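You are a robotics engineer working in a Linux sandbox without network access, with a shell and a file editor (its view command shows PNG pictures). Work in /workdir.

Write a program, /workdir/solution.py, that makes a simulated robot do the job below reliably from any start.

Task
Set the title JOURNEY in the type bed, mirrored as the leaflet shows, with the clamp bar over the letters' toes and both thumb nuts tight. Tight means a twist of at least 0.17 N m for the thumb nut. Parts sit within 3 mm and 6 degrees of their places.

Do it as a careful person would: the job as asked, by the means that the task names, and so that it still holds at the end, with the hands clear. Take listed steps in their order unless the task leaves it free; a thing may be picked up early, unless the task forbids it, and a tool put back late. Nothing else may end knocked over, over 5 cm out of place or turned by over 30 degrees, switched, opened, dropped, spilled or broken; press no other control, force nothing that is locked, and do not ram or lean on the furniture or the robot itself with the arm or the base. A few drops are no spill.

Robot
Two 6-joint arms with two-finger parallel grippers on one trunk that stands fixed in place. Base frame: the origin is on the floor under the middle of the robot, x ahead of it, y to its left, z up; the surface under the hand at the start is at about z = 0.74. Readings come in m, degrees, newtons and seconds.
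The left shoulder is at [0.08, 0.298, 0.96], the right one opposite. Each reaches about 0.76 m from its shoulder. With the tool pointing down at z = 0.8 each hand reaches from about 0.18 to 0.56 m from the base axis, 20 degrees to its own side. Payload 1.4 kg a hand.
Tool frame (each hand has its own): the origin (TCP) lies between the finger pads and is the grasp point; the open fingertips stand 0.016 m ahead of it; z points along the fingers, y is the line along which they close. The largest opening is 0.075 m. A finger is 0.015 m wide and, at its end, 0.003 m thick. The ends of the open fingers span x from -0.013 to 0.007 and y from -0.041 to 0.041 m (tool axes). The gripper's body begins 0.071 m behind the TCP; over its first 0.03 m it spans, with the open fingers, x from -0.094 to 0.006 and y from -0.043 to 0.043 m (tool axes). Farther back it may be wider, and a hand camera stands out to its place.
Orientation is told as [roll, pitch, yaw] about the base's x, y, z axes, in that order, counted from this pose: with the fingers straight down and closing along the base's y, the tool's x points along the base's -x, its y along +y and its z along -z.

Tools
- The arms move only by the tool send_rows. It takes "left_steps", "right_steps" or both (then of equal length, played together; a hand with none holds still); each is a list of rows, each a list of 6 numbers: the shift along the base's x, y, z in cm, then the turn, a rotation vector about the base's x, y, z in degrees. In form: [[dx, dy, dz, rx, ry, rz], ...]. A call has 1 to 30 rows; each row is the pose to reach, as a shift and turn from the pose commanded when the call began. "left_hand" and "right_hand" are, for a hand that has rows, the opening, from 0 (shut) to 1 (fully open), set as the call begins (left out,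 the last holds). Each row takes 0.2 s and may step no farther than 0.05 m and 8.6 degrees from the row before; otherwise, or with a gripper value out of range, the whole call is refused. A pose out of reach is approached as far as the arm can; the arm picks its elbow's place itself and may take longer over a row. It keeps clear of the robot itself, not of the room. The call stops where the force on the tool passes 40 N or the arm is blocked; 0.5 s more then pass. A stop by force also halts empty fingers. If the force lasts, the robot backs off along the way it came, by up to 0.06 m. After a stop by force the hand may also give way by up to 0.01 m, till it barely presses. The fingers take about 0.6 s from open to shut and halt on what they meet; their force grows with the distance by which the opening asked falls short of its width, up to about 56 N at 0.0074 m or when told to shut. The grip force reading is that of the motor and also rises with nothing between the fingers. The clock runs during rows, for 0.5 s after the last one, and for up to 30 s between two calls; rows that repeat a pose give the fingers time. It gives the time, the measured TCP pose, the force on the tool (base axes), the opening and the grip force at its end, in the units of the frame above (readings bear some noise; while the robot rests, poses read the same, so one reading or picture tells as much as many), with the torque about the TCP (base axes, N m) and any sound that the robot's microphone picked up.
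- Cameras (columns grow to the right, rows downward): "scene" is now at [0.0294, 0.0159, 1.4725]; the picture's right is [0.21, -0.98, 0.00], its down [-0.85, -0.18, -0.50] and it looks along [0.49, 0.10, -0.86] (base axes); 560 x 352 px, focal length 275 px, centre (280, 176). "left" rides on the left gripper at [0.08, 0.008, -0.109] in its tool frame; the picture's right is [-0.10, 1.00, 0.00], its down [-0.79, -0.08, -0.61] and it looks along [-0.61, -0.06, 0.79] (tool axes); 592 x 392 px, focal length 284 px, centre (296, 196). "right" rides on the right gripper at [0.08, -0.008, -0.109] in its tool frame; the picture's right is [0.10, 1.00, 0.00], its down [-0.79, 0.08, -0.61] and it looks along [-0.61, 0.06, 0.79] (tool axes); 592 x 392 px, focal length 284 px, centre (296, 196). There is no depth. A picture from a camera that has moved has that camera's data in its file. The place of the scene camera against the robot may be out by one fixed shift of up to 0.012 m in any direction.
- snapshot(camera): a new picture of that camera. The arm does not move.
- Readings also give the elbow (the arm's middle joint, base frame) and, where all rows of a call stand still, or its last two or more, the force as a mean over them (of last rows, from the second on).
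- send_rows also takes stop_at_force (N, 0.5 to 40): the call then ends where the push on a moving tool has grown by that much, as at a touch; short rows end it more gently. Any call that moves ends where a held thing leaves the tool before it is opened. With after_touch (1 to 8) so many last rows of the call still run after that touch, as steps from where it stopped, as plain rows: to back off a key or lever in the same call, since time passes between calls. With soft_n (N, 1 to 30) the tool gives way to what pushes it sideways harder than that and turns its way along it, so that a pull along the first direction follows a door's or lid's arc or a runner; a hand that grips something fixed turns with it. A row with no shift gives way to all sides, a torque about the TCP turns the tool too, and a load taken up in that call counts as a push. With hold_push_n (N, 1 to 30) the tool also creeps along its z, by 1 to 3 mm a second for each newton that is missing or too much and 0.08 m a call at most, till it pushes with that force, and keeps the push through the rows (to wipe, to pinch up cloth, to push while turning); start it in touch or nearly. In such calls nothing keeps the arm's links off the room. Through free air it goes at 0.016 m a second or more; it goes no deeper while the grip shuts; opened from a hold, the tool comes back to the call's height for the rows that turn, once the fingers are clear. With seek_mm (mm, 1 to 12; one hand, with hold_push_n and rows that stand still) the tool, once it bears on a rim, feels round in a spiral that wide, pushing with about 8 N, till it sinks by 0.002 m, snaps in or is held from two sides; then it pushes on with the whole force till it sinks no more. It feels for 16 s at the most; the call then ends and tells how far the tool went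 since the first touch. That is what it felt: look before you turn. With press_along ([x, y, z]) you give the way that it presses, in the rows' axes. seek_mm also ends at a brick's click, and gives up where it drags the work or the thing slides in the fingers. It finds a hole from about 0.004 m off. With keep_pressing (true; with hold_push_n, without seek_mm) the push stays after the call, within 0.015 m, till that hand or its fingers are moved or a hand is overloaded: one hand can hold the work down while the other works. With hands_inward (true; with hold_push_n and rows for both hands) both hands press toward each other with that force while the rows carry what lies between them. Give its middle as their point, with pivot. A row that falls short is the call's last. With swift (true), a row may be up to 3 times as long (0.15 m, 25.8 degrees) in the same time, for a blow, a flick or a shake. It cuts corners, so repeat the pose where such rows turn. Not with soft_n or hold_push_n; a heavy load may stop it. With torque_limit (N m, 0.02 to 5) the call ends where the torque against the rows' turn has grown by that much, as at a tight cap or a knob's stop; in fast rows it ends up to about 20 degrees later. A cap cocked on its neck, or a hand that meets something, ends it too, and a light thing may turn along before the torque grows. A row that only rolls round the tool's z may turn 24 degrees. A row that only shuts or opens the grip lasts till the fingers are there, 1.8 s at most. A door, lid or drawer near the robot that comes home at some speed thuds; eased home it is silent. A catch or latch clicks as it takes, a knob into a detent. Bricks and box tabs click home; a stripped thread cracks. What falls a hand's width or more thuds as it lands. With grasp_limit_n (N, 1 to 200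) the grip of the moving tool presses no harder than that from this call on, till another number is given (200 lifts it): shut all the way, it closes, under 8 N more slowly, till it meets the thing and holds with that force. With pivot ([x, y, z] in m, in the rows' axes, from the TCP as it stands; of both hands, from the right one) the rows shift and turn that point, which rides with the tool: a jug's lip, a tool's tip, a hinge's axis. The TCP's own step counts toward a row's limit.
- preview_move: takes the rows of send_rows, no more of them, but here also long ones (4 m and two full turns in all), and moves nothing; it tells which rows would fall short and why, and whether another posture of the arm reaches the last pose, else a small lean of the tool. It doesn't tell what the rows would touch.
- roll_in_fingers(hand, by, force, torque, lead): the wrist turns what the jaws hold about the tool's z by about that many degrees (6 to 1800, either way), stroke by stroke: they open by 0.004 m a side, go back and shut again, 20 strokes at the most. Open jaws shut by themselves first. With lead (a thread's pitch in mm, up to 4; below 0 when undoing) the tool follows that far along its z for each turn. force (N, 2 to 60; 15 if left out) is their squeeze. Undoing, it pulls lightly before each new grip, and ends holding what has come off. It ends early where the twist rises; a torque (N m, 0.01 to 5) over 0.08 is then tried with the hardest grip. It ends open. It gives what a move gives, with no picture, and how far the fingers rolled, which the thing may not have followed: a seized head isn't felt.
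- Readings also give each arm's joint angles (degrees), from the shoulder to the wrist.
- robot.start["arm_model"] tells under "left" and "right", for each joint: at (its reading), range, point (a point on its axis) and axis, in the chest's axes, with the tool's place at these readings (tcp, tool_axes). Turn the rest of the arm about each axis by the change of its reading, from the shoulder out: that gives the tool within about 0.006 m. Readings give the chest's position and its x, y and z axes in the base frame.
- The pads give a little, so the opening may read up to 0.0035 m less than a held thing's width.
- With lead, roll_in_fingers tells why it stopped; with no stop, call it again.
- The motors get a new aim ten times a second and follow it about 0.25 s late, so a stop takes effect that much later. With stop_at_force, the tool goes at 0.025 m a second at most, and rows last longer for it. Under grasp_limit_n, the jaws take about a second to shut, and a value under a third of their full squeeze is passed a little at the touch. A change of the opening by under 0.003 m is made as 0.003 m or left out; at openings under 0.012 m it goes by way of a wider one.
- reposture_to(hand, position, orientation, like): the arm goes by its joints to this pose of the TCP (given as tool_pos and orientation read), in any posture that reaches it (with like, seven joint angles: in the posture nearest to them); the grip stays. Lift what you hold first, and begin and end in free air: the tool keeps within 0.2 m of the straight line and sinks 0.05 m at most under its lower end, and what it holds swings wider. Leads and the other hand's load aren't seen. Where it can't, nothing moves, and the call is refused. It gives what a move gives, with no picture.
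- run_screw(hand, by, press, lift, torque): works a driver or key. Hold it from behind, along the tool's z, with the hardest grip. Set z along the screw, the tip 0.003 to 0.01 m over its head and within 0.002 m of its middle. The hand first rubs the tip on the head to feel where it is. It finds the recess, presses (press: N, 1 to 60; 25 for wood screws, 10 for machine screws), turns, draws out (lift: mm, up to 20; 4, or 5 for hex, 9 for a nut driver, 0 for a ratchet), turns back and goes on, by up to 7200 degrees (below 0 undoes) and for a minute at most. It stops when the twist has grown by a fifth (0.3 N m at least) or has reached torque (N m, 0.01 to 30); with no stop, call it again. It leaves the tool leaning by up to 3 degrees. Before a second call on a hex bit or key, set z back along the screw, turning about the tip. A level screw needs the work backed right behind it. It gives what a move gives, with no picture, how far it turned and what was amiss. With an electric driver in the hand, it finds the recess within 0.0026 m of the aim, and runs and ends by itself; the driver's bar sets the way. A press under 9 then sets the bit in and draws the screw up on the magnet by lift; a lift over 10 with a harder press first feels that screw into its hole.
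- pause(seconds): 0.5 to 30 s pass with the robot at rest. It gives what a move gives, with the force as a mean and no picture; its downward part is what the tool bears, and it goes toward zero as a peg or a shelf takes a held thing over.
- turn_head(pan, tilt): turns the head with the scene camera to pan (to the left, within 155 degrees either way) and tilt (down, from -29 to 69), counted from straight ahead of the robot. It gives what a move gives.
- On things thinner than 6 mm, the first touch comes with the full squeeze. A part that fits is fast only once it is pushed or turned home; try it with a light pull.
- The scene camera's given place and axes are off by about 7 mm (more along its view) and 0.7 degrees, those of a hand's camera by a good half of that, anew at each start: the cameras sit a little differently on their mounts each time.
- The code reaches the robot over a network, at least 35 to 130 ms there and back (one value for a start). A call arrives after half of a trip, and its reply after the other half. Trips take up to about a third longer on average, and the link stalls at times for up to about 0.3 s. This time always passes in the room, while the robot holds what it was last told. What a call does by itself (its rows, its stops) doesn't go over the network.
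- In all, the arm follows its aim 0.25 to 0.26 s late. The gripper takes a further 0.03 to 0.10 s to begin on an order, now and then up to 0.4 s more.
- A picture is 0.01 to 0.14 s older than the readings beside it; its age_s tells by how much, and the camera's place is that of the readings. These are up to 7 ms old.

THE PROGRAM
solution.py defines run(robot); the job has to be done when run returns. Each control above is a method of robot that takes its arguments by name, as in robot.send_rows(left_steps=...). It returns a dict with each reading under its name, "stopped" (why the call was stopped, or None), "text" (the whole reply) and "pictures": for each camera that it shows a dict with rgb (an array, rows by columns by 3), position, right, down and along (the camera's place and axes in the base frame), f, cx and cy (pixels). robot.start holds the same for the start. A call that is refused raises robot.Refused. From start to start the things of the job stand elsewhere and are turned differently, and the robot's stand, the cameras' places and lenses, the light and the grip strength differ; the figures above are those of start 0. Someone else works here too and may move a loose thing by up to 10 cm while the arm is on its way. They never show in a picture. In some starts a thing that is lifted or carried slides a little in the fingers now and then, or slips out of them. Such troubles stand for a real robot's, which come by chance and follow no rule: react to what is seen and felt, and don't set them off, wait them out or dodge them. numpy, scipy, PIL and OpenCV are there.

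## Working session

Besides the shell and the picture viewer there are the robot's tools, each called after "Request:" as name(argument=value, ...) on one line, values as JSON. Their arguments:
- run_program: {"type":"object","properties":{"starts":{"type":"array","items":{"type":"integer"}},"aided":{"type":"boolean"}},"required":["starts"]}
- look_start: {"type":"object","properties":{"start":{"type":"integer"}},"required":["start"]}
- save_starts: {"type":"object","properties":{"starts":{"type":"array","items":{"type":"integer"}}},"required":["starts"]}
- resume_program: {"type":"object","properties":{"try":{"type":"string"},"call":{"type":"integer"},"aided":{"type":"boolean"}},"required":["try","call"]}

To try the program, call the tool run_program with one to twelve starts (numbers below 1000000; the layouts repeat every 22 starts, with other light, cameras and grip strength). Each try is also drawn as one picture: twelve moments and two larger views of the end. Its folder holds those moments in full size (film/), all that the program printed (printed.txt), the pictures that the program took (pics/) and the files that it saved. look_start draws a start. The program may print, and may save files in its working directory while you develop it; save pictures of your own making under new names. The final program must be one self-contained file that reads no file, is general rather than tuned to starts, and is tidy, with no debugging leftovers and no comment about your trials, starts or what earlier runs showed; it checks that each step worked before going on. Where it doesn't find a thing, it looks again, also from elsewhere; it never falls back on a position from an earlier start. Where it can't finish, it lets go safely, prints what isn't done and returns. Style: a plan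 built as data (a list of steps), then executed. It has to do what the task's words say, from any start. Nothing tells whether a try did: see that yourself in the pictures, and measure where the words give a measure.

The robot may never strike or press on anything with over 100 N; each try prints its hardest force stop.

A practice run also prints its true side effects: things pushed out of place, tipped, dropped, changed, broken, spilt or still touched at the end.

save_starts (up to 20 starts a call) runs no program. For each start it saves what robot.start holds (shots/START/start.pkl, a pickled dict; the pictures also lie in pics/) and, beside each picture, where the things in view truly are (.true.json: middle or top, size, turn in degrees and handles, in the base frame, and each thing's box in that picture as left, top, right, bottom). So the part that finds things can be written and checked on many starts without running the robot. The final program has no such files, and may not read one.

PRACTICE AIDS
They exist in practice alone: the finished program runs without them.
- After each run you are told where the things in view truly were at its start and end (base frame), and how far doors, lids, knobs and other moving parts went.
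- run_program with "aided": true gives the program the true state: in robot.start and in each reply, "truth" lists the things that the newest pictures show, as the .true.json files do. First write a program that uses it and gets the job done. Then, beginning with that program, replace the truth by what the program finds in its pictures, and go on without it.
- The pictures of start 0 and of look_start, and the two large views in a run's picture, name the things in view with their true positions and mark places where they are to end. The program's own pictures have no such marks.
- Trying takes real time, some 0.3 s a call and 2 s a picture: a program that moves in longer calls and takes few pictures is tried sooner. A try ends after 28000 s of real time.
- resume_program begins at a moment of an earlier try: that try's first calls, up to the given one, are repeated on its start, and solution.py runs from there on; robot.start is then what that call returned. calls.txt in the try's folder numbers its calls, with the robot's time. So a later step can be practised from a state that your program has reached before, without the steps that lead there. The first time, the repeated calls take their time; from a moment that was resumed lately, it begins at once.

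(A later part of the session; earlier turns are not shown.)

```bash
cd /workdir && cat src/c_vision.py src/d_arm.py
```

```text
# ---------------------------------------------------------------- fitting models to a picture

def sample(image, pixels, how=cv2.INTER_LINEAR):
    pixels = np.asarray(pixels, np.float32)
    if pixels.size == 0:
        return np.zeros(pixels.shape[:-1] + image.shape[2:], image.dtype)
    values = cv2.remap(image, pixels.reshape(len(pixels), -1, 2), None, how)
    return values.reshape(pixels.shape[:-1] + image.shape[2:])


class View:
    """A picture, the pose of its camera, and a mask of the pixels that nothing known covers."""

    def __init__(self, picture, camera):
        self.picture, self.camera, self.eye = picture, camera, camera[:3, 3]
        self.f, self.centre = picture["f"], np.array([picture["cx"], picture["cy"]]) - 0.5
        self.colour = cv2.GaussianBlur(np.asarray(picture["rgb"], np.float32) + 25, (0, 0), 0.7)
        self.free = np.pad(np.ones(np.subtract(self.colour.shape[:2], 4), np.uint8), 2)
        self.screens = []

    def pixels(self, points):
        local = (points - self.eye) @ self.camera[:3, :3]
        return local[..., :2] / np.maximum(local[..., 2:], 1) * self.f + self.centre

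    def on_plane(self, pixel, height):
        ray = self.camera[:3, :3] @ np.r_[(pixel - self.centre) / self.f, 1]
        return self.eye + ray * (height - self.eye[2]) / min(ray[2], -1e-3)

    def shows(self, points):
        return sample(self.free, self.pixels(points), cv2.INTER_NEAREST) > 0

    def has(self, place, radius):
        """Whether all round a place is in view, near enough and from steeply enough above."""
        ring = place + radius * np.array([(1, 0, 0), (-1, 0, 0), (0, 1, 0), (0, -1, 0)])
        return self.shows(ring).all() and unit(self.eye - place)[2] > 0.55 and length(self.eye - place) < 340

    def cover(self, points, rim=2):
        hull = cv2.convexHull(np.clip(np.round(self.pixels(points)), -3000, 3000).astype(np.int32))
        cv2.fillConvexPoly(self.free, hull, 0)
        cv2.polylines(self.free, [hull], True, 0, 2 * rim)

    def without(self, things):
        """The same view with these things masked out."""
        other = View(self.picture, self.camera)
        other.free = self.free.copy()
        for thing in things:
            for part in np.split(thing.shape.corners, [8]) if thing.name == "bar" else [thing.shape.corners]:
                other.cover(at(thing.pose, part))
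        return other

    def behind(self, things):
        """The same view, in which models lose the edges that these things hide."""
        other = copy.copy(self)
        other.screens, other.edge_maps = things, self.edge_maps
        return other

    def warmth(self):
        """About 0 on the table and on ink, 0.5 on wood, 1 on brass."""
        return np.log(self.colour[..., 0] / self.colour[..., 2])

    def edge_maps(self):
        """For eight directions, how near each pixel lies to an edge that runs across that direction."""
        dx, dy = (cv2.Sobel(np.log(self.colour), -1, *order, scale=1 / 8) for order in ((1, 0), (0, 1)))
        xx, xy, yy = (dx * dx).sum(2), (dx * dy).sum(2), (dy * dy).sum(2)
        strength = (xx + yy) / (xx + yy + 0.06 ** 2) * cv2.erode(self.free, np.ones((3, 3)))
        maps = []
        for turn in np.arange(8) * np.pi / 8:
            c, s = math.cos(turn), math.sin(turn)
            share = (xx * c * c + 2 * xy * c * s + yy * s * s) / (xx + yy + 1e-9)
            near = cv2.blur(cv2.dilate((strength * share ** 6).astype(np.float32), np.ones((3, 3))), (5, 5))
            maps.append(np.where(self.free, near, 0.2))
        return np.array(maps)

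    def edges_of(self, shape, frame):
        points, tangents = shape.seen_from(at(inv(frame), self.eye))
        points, tangents = at(frame, points), tangents @ frame[:3, :3].T
        shown = ~np.any([thing.hides(points, self.eye) for thing in self.screens], 0)
        return (points[shown], tangents[shown]) if self.screens and shown.any() else (points, tangents)

    def probe(self, points, tangents, reach):
        """For model edge points: their normals in the picture, the way to the best edge there, and its weight."""
        pixels = self.pixels(points)
        along = unit(self.pixels(points + 0.1 * tangents) - pixels)
        normals = np.c_[-along[:, 1], along[:, 0]]
        steps = np.arange(-math.ceil(2.2 * reach) - 1, math.ceil(2.2 * reach) + 1.01, 0.5)
        rungs = pixels[:, None] + steps[None, :, None] * normals[:, None]
        profile = sum(sample(self.colour, rungs + k * along[:, None]) for k in (-1.3, 0, 1.3)) / 3
        slope = length(profile[:, 2:] - profile[:, :-2]) * sample(self.free, rungs[:, 1:-1], cv2.INTER_NEAREST)
        before, here, after = slope[:, :-2], slope[:, 1:-1], slope[:, 2:]
        peak = (here > before) & (here >= after) & (before > 0) & (after > 0)
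        offsets = steps[2:-2] + peak * 0.25 * (before - after) / np.minimum(before - 2 * here + after, -1e-6)
        contrast = (here / np.maximum(profile[:, 2:-2].mean(2), 1)) ** 2
        weights = peak * contrast / (contrast + 0.06 ** 2) * np.exp(-0.5 * (offsets / reach) ** 2)
        best = np.arange(len(points)), weights.argmax(1)
        return normals, offsets[best], weights[best]

    def fit(self, shape, frame, trust, reaches=(3, 2, 2, 1.5, 1, 1), expected=None):
        """Pulls a model onto the picture's edges; trust tells how firmly it is held near the expected pose."""
        expected = frame if expected is None else expected
        for reach in reaches:
            points, tangents = self.edges_of(shape, frame)
            shown = self.shows(points)
            if shown.sum() < 12:
                return Fit(frame, 0.0, 0.0, 0.0, trust)
            points = points[shown]
            normals, offsets, weights = self.probe(points, tangents[shown], reach)
            local = (points - self.eye) @ self.camera[:3, :3]
            pull = np.c_[normals, -(normals * local[:, :2]).sum(1) / local[:, 2]] * self.f / local[:, 2:]
            pull = pull @ self.camera[:3, :3].T
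            jacobian = np.c_[np.radians(np.cross(points - frame[:3, 3], pull)), pull]
            drift, misfit = trust @ apart(frame, expected), 0
            for _ in range(3):
                weighted = jacobian.T * (weights / (0.7 * reach) ** 2 / (1 + (misfit / (0.5 * reach)) ** 2))
                change = np.linalg.solve(weighted @ jacobian + trust, weighted @ offsets - drift)
                misfit = offsets - jacobian @ change
            frame = nudge(frame, change)
        hits = self.pixels(points) + offsets[:, None] * normals
        shares = 5 / np.exp(-spatial.distance.cdist(hits, hits, "sqeuclidean") / 8).sum(1)
        return Fit(frame, np.average(weights, weights=shares), (weights - 0.4) @ shares, shown.mean(),
                   weighted @ jacobian)

    def scan(self, shape, frame, shifts, most=120):
        """The shift that lays a model best on the picture's edges: the shifted pose and a rough score."""
        points, tangents = self.edges_of(shape, frame)
        along = self.pixels(points + 0.1 * tangents) - self.pixels(points)
        bins = np.round(np.arctan2(along[:, 1], along[:, 0]) / np.pi * 8 + 4).astype(int) % 8
        rarity = np.bincount(bins, minlength=8)[bins] ** -0.5
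        chosen = np.searchsorted(np.cumsum(rarity) / rarity.sum(), (np.arange(most) + 0.5) / most)
        axes = self.camera[:3, :3]
        x, y, z = (((points[chosen] - self.eye) @ axes).T[:, None].astype(np.float32)
                   + (shifts @ axes).T[..., None].astype(np.float32))
        scale = np.float32(self.f) / np.maximum(z, 1)
        height, width = self.free.shape
        columns = np.clip(x * scale + np.float32(self.centre[0] + 0.5), 0, width - 1).astype(np.int32)
        rows = np.clip(y * scale + np.float32(self.centre[1] + 0.5), 0, height - 1).astype(np.int32)
        scores = self.edge_maps.take((bins[chosen] * height + rows) * width + columns).mean(1)
        return move(*shifts[scores.argmax()]) @ frame, scores.max()

    def search(self, shape, frames, shifts, trust, keep, reaches=(4, 3, 2, 2, 1.5, 1, 1)):
        """Scans every guess and fits the most promising ones; the best fit comes first."""
        rough = sorted((self.scan(shape, frame, shifts) for frame in frames), key=lambda pair: -pair[1])
        return ranked(self.fit(shape, frame, trust, reaches) for frame, _ in rough[:keep])

    def ink_match(self, glyph, frame):
        """How well the dark, pale pattern on a letter's face agrees with a glyph, from -1 to 1."""
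        points = at(frame, glyph.grid)
        shown = self.shows(points)
        if shown.mean() < 0.6:
            return 0.0
        colour = sample(self.colour, self.pixels(points[shown]))
        return float(np.nan_to_num(np.corrcoef(glyph.ink[shown], colour[:, 2] - 1.5 * colour[:, 0])[0, 1]))


class Fit(typing.NamedTuple):
    pose: np.ndarray
    score: float            # how well the model's edges lie on the picture's, from 0 to 1
    evidence: float         # pixels of edge explained, less those expected in vain; tells rival fits apart
    shown: float
    information: np.ndarray


def ranked(fits):
    return sorted(fits, key=lambda fit: -fit.evidence)

# ---------------------------------------------------------------- an arm

DITHER = np.array([0.4, 0.7, -0.7, 0.7, 0.6, 0.6])
GRIP_FORCE = 25
OPENING = 11.0          # how much wider than a thing the fingers open
STANDOFF = 45.0         # from this far back the hand's camera has a thing in full view
GAZE = np.array([-math.sin(math.radians(20)), 0, math.cos(math.radians(20))])   # a ray well clear of the fingers


def squeeze(room, ample):
    """What it costs to have only so much room: nothing where it is ample, inf where there is none."""
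    return np.where(room > 0, 3.5 * np.maximum(0, 1 - room / ample) ** 2, np.inf)


def ahead_of_body(points):
    """How far a hand's points are ahead of the robot's base, over which the hand's camera can pass."""
    over = np.maximum(points[..., 2] - 820, 0) * np.where(HAND[:, 0] > 50, 2, 0.5)
    return (points[..., 0] + over).min(-1) - 178


class Arm:
    """Takes and gives true poses; read and aim are what the motors read and were last told."""

    def __init__(self, robot, side):
        self.robot, self.side = robot, side
        self.zero = np.zeros(6)
        self.mount, self.mount_score = MOUNTS[side], 0.6
        self.load = None
        self.take(robot.start)
        self.aim = self.read

    def take(self, reply):
        turn = Rotation.from_euler("xyz", reply[f"{self.side}_orientation"], degrees=True).as_matrix()
        self.read = pose(turn, 1000 * np.array(reply[f"{self.side}_tool_pos"])) @ DOWN
        self.gap = 1000 * reply[f"{self.side}_finger_gap"]
        self.reply = reply

    def true(self, read):
        return forward(self.side, inverse(self.side, read) + self.zero)

    def told(self, tool):
        return forward(self.side, inverse(self.side, tool) - self.zero)

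    @property
    def tool(self):
        return self.true(self.read)

    def slack(self, tools):
        """By how many degrees the tightest joint is inside its range at these poses."""
        joints = inverse(self.side, tools) - self.zero
        return np.minimum(joints - JOINT_LOW, JOINT_HIGH - joints).min(-1)

    def strain(self, tools):
        """What it costs to work at these poses: little near the vertical with room to spare, inf out of reach."""
        slack = np.minimum(self.slack(tools), self.slack(move(z=45) @ tools))
        return squeeze(slack, 20) + np.where(tools[..., 2, 2] < -0.55, 3 * (1 + tools[..., 2, 2]), np.inf)

    def outward(self, place):
        return math.degrees(math.atan2(place[1] - 300 * SIDES[self.side], place[0] - 60))

    def rows(self, aims):
        return {f"{self.side}_steps": [[*change[3:] / 10, *change[:3]]
                                       for change in (apart(aim, self.aim) for aim in aims)]}

    def send(self, aims, gap=None, give=28, **options):
        """Plays the aims as rows; the hand may end as far as give from the last one."""
        if gap is not None:
            options[f"{self.side}_hand"] = min(1.0, gap / FULL_GAP)
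        while aims:
            count = 30 if all(length(apart(aim, self.aim)[:3]) < 90 for aim in aims[:30]) else 15
            part, aims = aims[:count], aims[count:]
            self.take(self.robot.send_rows(**self.rows(part), **options))
            self.aim = part[-1]
            miss = apart(self.read, self.aim)
            if self.reply["stopped"] or length(miss[3:]) > give or length(miss[:3]) > 15:
                self.aim = self.read
                raise Trouble(f"the {self.side} arm was held up ({self.reply['stopped'] or 'it fell short'})")

    def follow(self, tools, step=40, **options):
        aims = [self.aim]
        for tool in tools:
            aims += between(aims[-1], self.told(tool), step)
        self.send(aims[1:] + aims[-1:], **options)

    def raised(self, tool, ahead=-np.inf):
        """The same pose, moved up and ahead as far as the hand and its load need to travel."""
        heights = hand_points(tool)[:, 2]
        if self.load:
            heights = np.r_[heights, at(tool @ self.load.pose, self.load.shape.corners)[:, 2]]
        tool = move(z=max(0, TRAVEL_HEIGHT - heights.min())) @ tool
        return move(max(0, ahead - ahead_of_body(hand_points(tool)))) @ tool

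    def travel(self, goal, **options):
        """Goes by the joints, over everything on the table and clear of the robot's body."""
        ends = [self.raised(tool) for tool in (self.true(self.aim), goal)]
        joints = [inverse(self.side, tool) for tool in ends]
        fronts = [min(25, ahead_of_body(hand_points(tool))) for tool in ends]
        trial = [forward(self.side, q) for q in np.linspace(*joints, 9)]
        steps = np.array([apart(a, b) for a, b in zip(trial, trial[1:])])
        count = 2 + int(max(8 * length(steps[:, :3]).max() / 7.5, 8 * length(steps[:, 3:]).max() / 37,
                            np.abs(joints[1] - joints[0])[:3].max() / 6))
        way = [self.raised(forward(self.side, q), front)
               for q, front in zip(np.linspace(*joints, count), np.linspace(*fronts, count))]
        self.follow(way + [goal], **options)

    def settle(self, goal, within=0.8):
        """In free air: shakes the joints' friction out with a fading dither, so that the hand rests on its aim."""
        for _ in range(3):
            joints = inverse(self.side, goal) - self.zero
            shakes = [forward(self.side, joints + DITHER * (-1) ** i * max(0, 1 - i / 10)) for i in range(12)]
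            self.send(between(self.aim, self.told(goal), 20)[:-1] + shakes)
            if length(apart(self.read, self.aim)[3:]) < within:
                return
            self.aim = self.read

    def reach(self, goal, within=1.0, tries=3, step=6, **options):
        """Goes straight to a pose nearby, aiming past it by as much as the soft joints lag."""
        for _ in range(tries):
            miss = apart(self.told(goal), self.read)
            if length(miss[3:]) > within:
                self.shift(miss, step, **options)

    def shift(self, change, step=6, **options):
        aims = between(self.aim, nudge(self.aim, change), step)
        self.send(aims + aims[-1:], **options)

    def rest(self):
        self.take(self.robot.pause(seconds=0.5))

    def shut(self, width, force=GRIP_FORCE):
        self.send([self.aim] * 3, gap=0, grasp_limit_n=force)
        if not width - 4.5 < self.gap < width + 3.5:
            raise Trouble(f"the {self.side} fingers shut to {self.gap:.0f} mm on something {width:.0f} mm wide")

    def let_go(self):
        """Opens the fingers a little, and draws them back along their length."""
        self.load = None
        self.send([self.aim] * 3, gap=self.gap + OPENING, give=np.inf)
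        self.follow([self.tool @ move(z=-STANDOFF)], 15)

    def view(self):
        """A picture from the hand's camera, with the gripper masked out."""
        tool = self.tool
        view = View(self.robot.snapshot(camera=self.side)["pictures"][self.side], tool @ self.mount)
        for sign, heights in itertools.product((-1, 1), ((TIP, -12), (-12, -57))):
            view.cover(at(tool, finger_corners(self.gap, sign, heights)))
        view.cover(at(tool, list(itertools.product((-90, 7), (-62, 62), (-58, -72)))))
        return view

    def place_camera(self, picture):
        """Learns from the fully open fingers in a picture where the camera sits on the hand."""
        view, fingers = View(picture, MOUNTS[self.side]), fingers_shape()
        guess, _ = view.scan(fingers, move(), disc(12, 1.5, np.arange(-16.5, 17, 1.5)), 60)
        fit = view.fit(fingers, guess, belief(0.25, 5), expected=move())
        if fit.score > self.mount_score:
            self.mount, self.mount_score = inv(fit.pose) @ MOUNTS[self.side], fit.score

    def viewpoints(self, target, distance):
        """Poses in reach from which the camera has the target at this distance, above the fingers."""
        back = move(*-self.mount[:3, 3] - distance * GAZE)
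        tools = [move(*target) @ lean(self.outward(target), -away) @ rz(turn) @ DOWN @ ry(nod) @ back
                 for away in (0, 15, 30, -15) for nod in (0, 20) for turn in range(0, 360, 20)]
        tools = np.array(tools)
        points = hand_points(tools)
        clear = (points[..., 2].min(1) > TRAVEL_HEIGHT) & (ahead_of_body(points) > 20)
        return tools[clear & (self.slack(tools) > 5)]

    def park(self):
        sign = SIDES[self.side]
        spot = move(220, 530 * sign, 950) @ rz(50 * sign) @ DOWN
        if length(apart(self.read, spot)[3:]) > 60:
            self.travel(self.true(spot))
```

```bash
cd /workdir && cat src/e_calibration.py src/f_overview.py src/g_finding.py
```

```text
# ---------------------------------------------------------------- learning the arms' errors from the type bed

ZERO_SPREAD = np.array([1.3, 0.8, 1.0, 1.8, 1.8, 2.2])
BED_SEEN = 0.62


def sight_bed(view, tool, bed, radius, flips):
    """Finds the bed in a picture from a hand that may be tilted by some degrees against its readings."""
    wrist = move(*at(tool, (0, 0, -150)))
    leans = [move()] + [wrist @ lean(toward, 4) @ inv(wrist) for toward in range(0, 360, 60)]
    guesses = [error @ bed @ rz(flip + turn) for error in leans for flip in flips for turn in (-4, 0, 4)]
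    return view.search(SHAPES["bed"], guesses, disc(radius, 3, range(-12, 13, 6)), belief(3, 15), 4 * len(flips))[0]


class Sighting:
    """The bed's pose against a hand's camera, with the joints' readings at that moment."""

    def __init__(self, arm, view, fit):
        self.arm, self.joints, self.seen = arm, inverse(arm.side, arm.read), inv(view.camera) @ fit.pose
        lever = np.eye(6)
        lever[3:, :3] = np.radians(np.cross(np.eye(3), fit.pose[:3, 3] - view.eye)).T
        spread = 12 * np.linalg.inv(fit.information) + lever @ np.linalg.inv(belief(0.25, 1.3)) @ lever.T
        self.weight = np.linalg.inv(np.linalg.cholesky(spread))

    def misfit(self, zero, bed):
        return self.weight @ apart(forward(self.arm.side, self.joints + zero) @ self.arm.mount @ self.seen, bed)


def reconcile(arms, sightings, rough):
    """Sets the joint zeros that make all sightings agree; gives the bed's pose and each sighting's misfit."""
    def bed_at(values):
        return move(*values[:2]) @ rough @ rz(values[2])

    def misfits(values):
        zeros = dict(zip(arms, values[3:].reshape(-1, 6)))
        return np.concatenate([sighting.misfit(zeros[sighting.arm], bed_at(values)) for sighting in sightings]
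                              + [zero / ZERO_SPREAD for zero in zeros.values()] + [values[:3] / (12, 12, 0.8)])

    best = optimize.least_squares(misfits, np.zeros(3 + 6 * len(arms)), loss="soft_l1", f_scale=2, max_nfev=20)
    for arm, zero in zip(arms, best.x[3:].reshape(-1, 6)):
        arm.zero = zero
    return bed_at(best.x), length(best.fun[:6 * len(sightings)].reshape(-1, 6))

# ---------------------------------------------------------------- the table as the scene camera shows it

def round_kernel(radius):
    return cv2.getStructuringElement(cv2.MORPH_ELLIPSE, (2 * radius + 1, 2 * radius + 1))


def opened(mask, radius):
    return cv2.morphologyEx(mask.astype(np.uint8), cv2.MORPH_OPEN, round_kernel(radius)) > 0


def largest_patch(mask):
    labels, _ = ndimage.label(mask)
    return labels == 1 + np.bincount(labels.ravel(), minlength=2)[1:].argmax()


class Overview:
    """Rough places of the bed and the boards, the spots where small things lie, and where the free table ends."""

    CELL, CORNER = 3.0, np.array([186.0, -720.0])
    CELLS = np.insert(np.moveaxis(np.mgrid[:235, :480], 0, -1) * CELL + CORNER, 2, TABLE + 4, -1)

    def __init__(self, picture, error):
        axes = np.array([picture["right"], picture["down"], picture["along"]]).T
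        self.view = View(picture, error @ pose(axes, 1000 * np.array(picture["position"])))
        x, y = self.CELLS[..., 0], self.CELLS[..., 1]
        logs = np.log(sample(self.view.colour, self.view.pixels(self.CELLS)) + 1)
        logs -= np.median(logs[(x > 240) & (x < 600) & (np.abs(y) < 450)], 0)
        warmth, light = logs[..., 0] - logs[..., 2], logs.mean(-1)
        smooth = ndimage.gaussian_gradient_magnitude(light, 1) < 0.022
        plain = opened(self.view.shows(self.CELLS) & smooth & (np.abs(warmth) < 0.16) & (light > -0.6), 3)
        hull = cv2.convexHull(cv2.findNonZero(largest_patch(plain).astype(np.uint8)))
        table = cv2.fillConvexPoly(np.zeros(plain.shape, np.uint8), hull, 1) > 0
        wood, dark = table & (warmth > 0.25), table & (warmth < 0.25) & (light < -0.55)
        self.things, covered = [], np.zeros(plain.shape, bool)
        for name, mask in (("bed", dark), *((board, wood) for board in BOARDS)):
            for thing in self.rectangles(mask & ~covered, name):
                self.things.append(thing)
                covered |= thing.distance(self.CELLS) < 20
        labels, _ = ndimage.label(opened(~largest_patch(plain | covered), 12))
        beyond = np.isin(labels, np.r_[labels[-1], labels[:, 0], labels[:, -1]]) & (labels > 0)
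        self.room = self.CELL * (3 + ndimage.distance_transform_edt(~beyond) - ndimage.distance_transform_edt(beyond))
        cells = self.CELLS[opened(wood, 1) & (self.room > 6) & (x > 220)]
        _, groups = np.unique(cells // 30, axis=0, return_inverse=True)
        self.spots = np.array([cells[groups == group].mean(0) + (0, 0, 10) for group in set(groups)]).reshape(-1, 3)

    def rectangles(self, mask, name):
        """This flat, four-sided thing where it covers the mask best, if it does so anywhere."""
        size = np.ptp(SHAPES[name].corners[:, :2], axis=0)
        coarse = cv2.blur(mask.astype(np.float32), (2, 2))[::2, ::2]
        around = np.moveaxis(np.mgrid[-27:28, -27:28], 0, -1) * 2 * self.CELL
        found = []
        for turn in range(0, 180, 3):
            outside = (np.abs(around @ rz(turn)[:2, :2]) - size / 2).max(-1)
            template = np.where(outside < 0, 1, -0.7 * (outside < 15)) / (outside < 0).sum()
            match = cv2.filter2D(coarse, -1, template.astype(np.float32), borderType=cv2.BORDER_CONSTANT)
            found.append((match.max(), turn, *np.unravel_index(match.argmax(), match.shape)))
        match, turn, row, column = max(found)
        guesses = [move(*self.CELLS[2 * row, 2 * column, :2], TABLE) @ rz(turn + quarter) for quarter in (0, 90)]
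        fits = self.view.search(SHAPES[name], guesses, disc(9, 1.5), belief((0.1, 0.1, 3), (6, 6, 0.1)), 2, (2, 1, 1))
        return [Thing(name, level(fits[0].pose, TABLE))] if match > 0.45 else []

    def room_at(self, points):
        """How far places are from whatever stands tall at the table's back, or from the table's end."""
        cells = np.round((points[..., :2] - self.CORNER) / self.CELL).astype(int)
        return self.room[tuple(np.moveaxis(np.clip(cells, 0, np.subtract(self.room.shape, 1)), -1, 0))]

# ---------------------------------------------------------------- finding things in a hand camera's picture

FLAT = belief((0.5, 0.5, 4), (8, 8, 2))         # how well the pose of a thing is known that lies flat
ASKEW = belief(6, 4)
SURE = 0.72                                     # the score from which a fit is believed
WINDOW = np.insert(np.moveaxis(np.mgrid[-11:12, -11:12], 0, -1).reshape(-1, 2) * 1.5, 2, 0, 1)
GLYPH_TURNS = list(itertools.product(WIDTHS, range(0, 360, 10)))


@functools.cache
def glyph_templates():
    """For each letter and turn: which points of the window lie on its face, and the pattern of ink there."""
    faces, patterns = [], []
    for name, turn in GLYPH_TURNS:
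        points = at(rz(-turn), WINDOW)[:, :2]
        face = (np.abs(points) < (WIDTHS[name] / 2 - 0.5, HALF_DEPTH - 0.5)).all(1)
        ink = SHAPES[name].glyph.inked(points)
        faces.append(face)
        patterns.append(unit(face * (ink - ink[face].mean())))
    return np.array(faces, np.float32).T, np.array(patterns, np.float32).T


def laid_flat(name, frame):
    """The nearest pose in which this thing can rest on a level top, and how many degrees away that is."""
    upwards = np.array([rest[2, :3] for rest in RESTS[name]])
    if name == "nut":
        upwards = np.c_[np.outer(length(upwards[:, :2]), unit(frame[2, :2])), upwards[:, 2]]
    upward = frame[:3, :3] @ upwards[(upwards @ frame[2, :3]).argmax()]
    off = math.degrees(math.acos(min(1.0, upward[2])))
    middle = move(*at(frame, SHAPES[name].middle))
    return middle @ lean(math.degrees(math.atan2(upward[1], upward[0])), -off) @ inv(middle) @ frame, off


class Finder:
    """Looks for the loose things in one view, given the flat things that they may lie on."""

    def __init__(self, view, flat_things, overview, thorough=False):
        self.view, self.flat, self.overview, self.thorough = view, flat_things, overview, thorough

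    def cells(self):
        cells = np.insert(np.moveaxis(np.mgrid[-130:131, -130:131], 0, -1) * 2.0 + self.view.eye[:2], 2, 0, -1)
        cells[..., 2] = ndimage.uniform_filter(floor_at(cells, self.flat), 7) + 12
        return cells

    def peaks(self, mask, radius, least):
        """Places over the table at which a disc of this radius is well filled by the mask, the fullest first."""
        kernel = round_kernel(radius // 2).astype(np.float32)
        filled = sample(mask.astype(np.float32) * self.view.free, self.view.pixels(self.cells))
        filled *= (self.overview.room_at(self.cells) > 0) & (self.cells[..., 0] > 205)
        filled = cv2.GaussianBlur(cv2.filter2D(filled, -1, kernel / kernel.sum()), (0, 0), 2)
        tops = (filled == ndimage.maximum_filter(filled, 11)) & (filled > least)
        spots = self.cells[tops][np.argsort(-filled[tops])]
        return [spot for spot in spots if self.view.has(spot, 9)]

    def grounded(self, name, frame):
        """Slides a pose along the line of sight until it rests on what is under it; also gives the trust in it."""
        laid, off = laid_flat(name, frame)
        middle, corners = at(frame, SHAPES[name].middle), at(frame, SHAPES[name].corners)
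        may_lean = self.thorough or np.ptp(floor_at(middle + (corners - middle) * 1.2, self.flat)) > 0
        frame, trust = (frame, ASKEW) if may_lean and off > (2 if name == "bar" else 9) else (laid, FLAT)
        middle, corners = at(frame, SHAPES[name].middle), at(frame, SHAPES[name].corners)
        lowest = corners[:, 2].min()
        bearing = middle + (corners - middle) * 0.3 if trust is FLAT else corners[corners[:, 2] < lowest + 3]
        drop = lowest - np.sort(floor_at(bearing, self.flat))[len(bearing) // 2]
        return move(*(middle - self.view.eye) * drop / (self.view.eye[2] - middle[2])) @ frame, trust

    def fitted(self, name, frame, trust, reaches=(2, 1.5, 1, 1)):
        shape = SHAPES[name]
        fit = self.view.fit(shape, frame, trust, reaches)
        read = shape.shows_glyph(at(inv(fit.pose), self.view.eye))
        ink = self.view.ink_match(shape.glyph, fit.pose) - 0.55 if read else 0
        unlikely = 0.06 * (laid_flat(name, fit.pose)[1] > 4)
        score = fit.score + 0.12 if name == "bar" else fit.score * min(1.0, fit.shown / 0.8) + 0.5 * ink
        return Thing(name, fit.pose, score, fit.evidence * (1 - unlikely) + 120 * ink)

    def refined(self, name, frame):
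        return self.fitted(name, *self.grounded(name, frame))

    def best_of(self, guesses, radius, keep):
        """Scans (name, pose) guesses, fits the most promising ones and gives the best two, refined."""
        shifts = disc(radius, 1.5)
        rough = []
        for name, frame in guesses:
            frame, trust = self.grounded(name, frame)
            rough.append((*self.view.scan(SHAPES[name], frame, shifts, 60), name, trust))
        rough.sort(key=lambda entry: -entry[1])
        fits = ranked(self.fitted(name, frame, trust, (3, 2, 2, 1.5, 1)) for frame, _, name, trust in rough[:keep])
        return ranked(self.refined(thing.name, thing.pose) for thing in fits[:2])

    def leans_at(self, spot):
        """How a thing there may lean on the edge of something flat."""
        around = disc(18, 3)
        heights = floor_at(spot + around, self.flat)
        uphill = (heights - heights.mean()) @ around
        return [lean(math.degrees(math.atan2(uphill[1], uphill[0])), -20)] if np.ptp(heights) > 3 else []

    def read_letter(self, spot):
        """The letters that may stand or lean face up about this spot, going by the pattern of ink."""
        faces, patterns = glyph_templates()
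        middles, guesses = disc(16.5, 1.5), []
        for leaning in [move()] + self.leans_at(spot):
            plane = move(*spot) @ leaning @ move(z=11)
            colour = sample(self.view.colour, self.view.pixels(at(plane, middles[:, None] + WINDOW)))
            ink = colour[..., 2] - 1.5 * colour[..., 0]
            ink -= ink.mean()
            match = ink @ patterns / np.sqrt(np.maximum(ink ** 2 @ faces - (ink @ faces) ** 2 / faces.sum(0), 1))
            names = []
            for index in np.argsort(-match.max(0))[:12]:
                name, turn = GLYPH_TURNS[index]
                if name not in names and len(names) < 3 and match[:, index].max() > 0.45:
                    names.append(name)
                    face = plane @ move(*middles[match[:, index].argmax()])
                    guesses += [(name, face @ rz(turn + flip) @ move(z=-FACE))
                                for flip in ((0, 180) if name in "ONS" else (0,))]
        return self.best_of(guesses, 3, 8)

    def tumbled(self, names, spot, rotations):
        guesses = [(name, move(*spot - at(rotation, SHAPES[name].middle)) @ rotation)
                   for name in names for rotation in rotations]
        return self.best_of(guesses, 7.5, 8)

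    def letter_at(self, spot):
        found = self.read_letter(spot)
        if not found or found[0].score < 0.85:
            leans = [move()] + ([lean(toward, 22) for toward in range(0, 360, 60)] if self.thorough else [])
            blocks = self.tumbled(["letter 20 wide"], spot, [leaning @ rz(turn) @ rest for leaning in leans
                                                             for turn in range(0, 360, 15) for rest in RESTS["J"][1:]])
            for block in blocks:
                found += [self.refined(name, self.as_width(block, name)) for name in UNREAD]
        return ranked(found)[0]

    @staticmethod
    def as_width(block, name):
        """The pose of a letter of another width that has the same upper side."""
        return block.pose @ move(round(block.pose[2, 0]) * (LETTERS[block.name] - LETTERS[name]) / 2)

    def nut_at(self, spot):
        askew = [rz(turn) @ ry(slope) for slope in (22, 48, 70, 90, 115, 155) for turn in range(0, 360, 20)]
        return ranked(self.tumbled(["nut"], spot, [move(), ry(180)]) + self.tumbled(["nut"], spot, askew))[0]

    def bar_at(self, knob):
        guesses = [move(*self.view.on_plane(self.view.pixels(knob), TABLE + height + 20)) @ rz(turn) @ ry(pitch)
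                   @ move(z=-20) for height, pitch in ((0, 0), (8, 0), (6, 4), (6, -4)) for turn in range(0, 180, 3)]
        return self.refined("bar", self.view.search(SHAPES["bar"], guesses, disc(4, 2), ASKEW, 4)[0].pose)

    def again(self, thing, others):
        """A known thing, looked for close to where it was."""
        finder = Finder(self.view.behind(others), self.flat, self.overview, self.thorough)
        return finder.best_of([(thing.name, thing.pose)], 7.5, 1)[0]

    def things(self, known):
        """Everything loose that shows in the view, apart from the known things."""
        red, green, _ = np.moveaxis(np.log(self.view.colour), -1, 0)
        knob = red - green > 0.6
        brass = (self.view.warmth > 1.05) & ~knob
        warm = (self.view.warmth > 0.33) & (self.view.free > 0)
        off_board = self.view.without([thing for thing in self.flat if thing.name in BOARDS]).free > 0
        dim = green < (np.percentile(green[warm & ~off_board], 65) - 0.3 if (warm & ~off_board).any() else 0)
        letter = np.where(off_board, warm, dim & ndimage.maximum_filter(warm, 7))
        letter &= ~ndimage.maximum_filter(knob | brass, 3)
        found = []
        for mask, radius, least, most, thing_at in ((knob, 8, 0.4, 1, self.bar_at), (brass, 12, 0.4, 4, self.nut_at),
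                                                    (letter, 12, 0.3, 14, self.letter_at)):
            for spot in self.peaks(mask & (self.view.without(known + found).free > 0), radius, least)[:most]:
                if all(thing.distance(spot) > 5 for thing in found if thing.score > SURE):
                    found.append(thing_at(spot))
        return found
```

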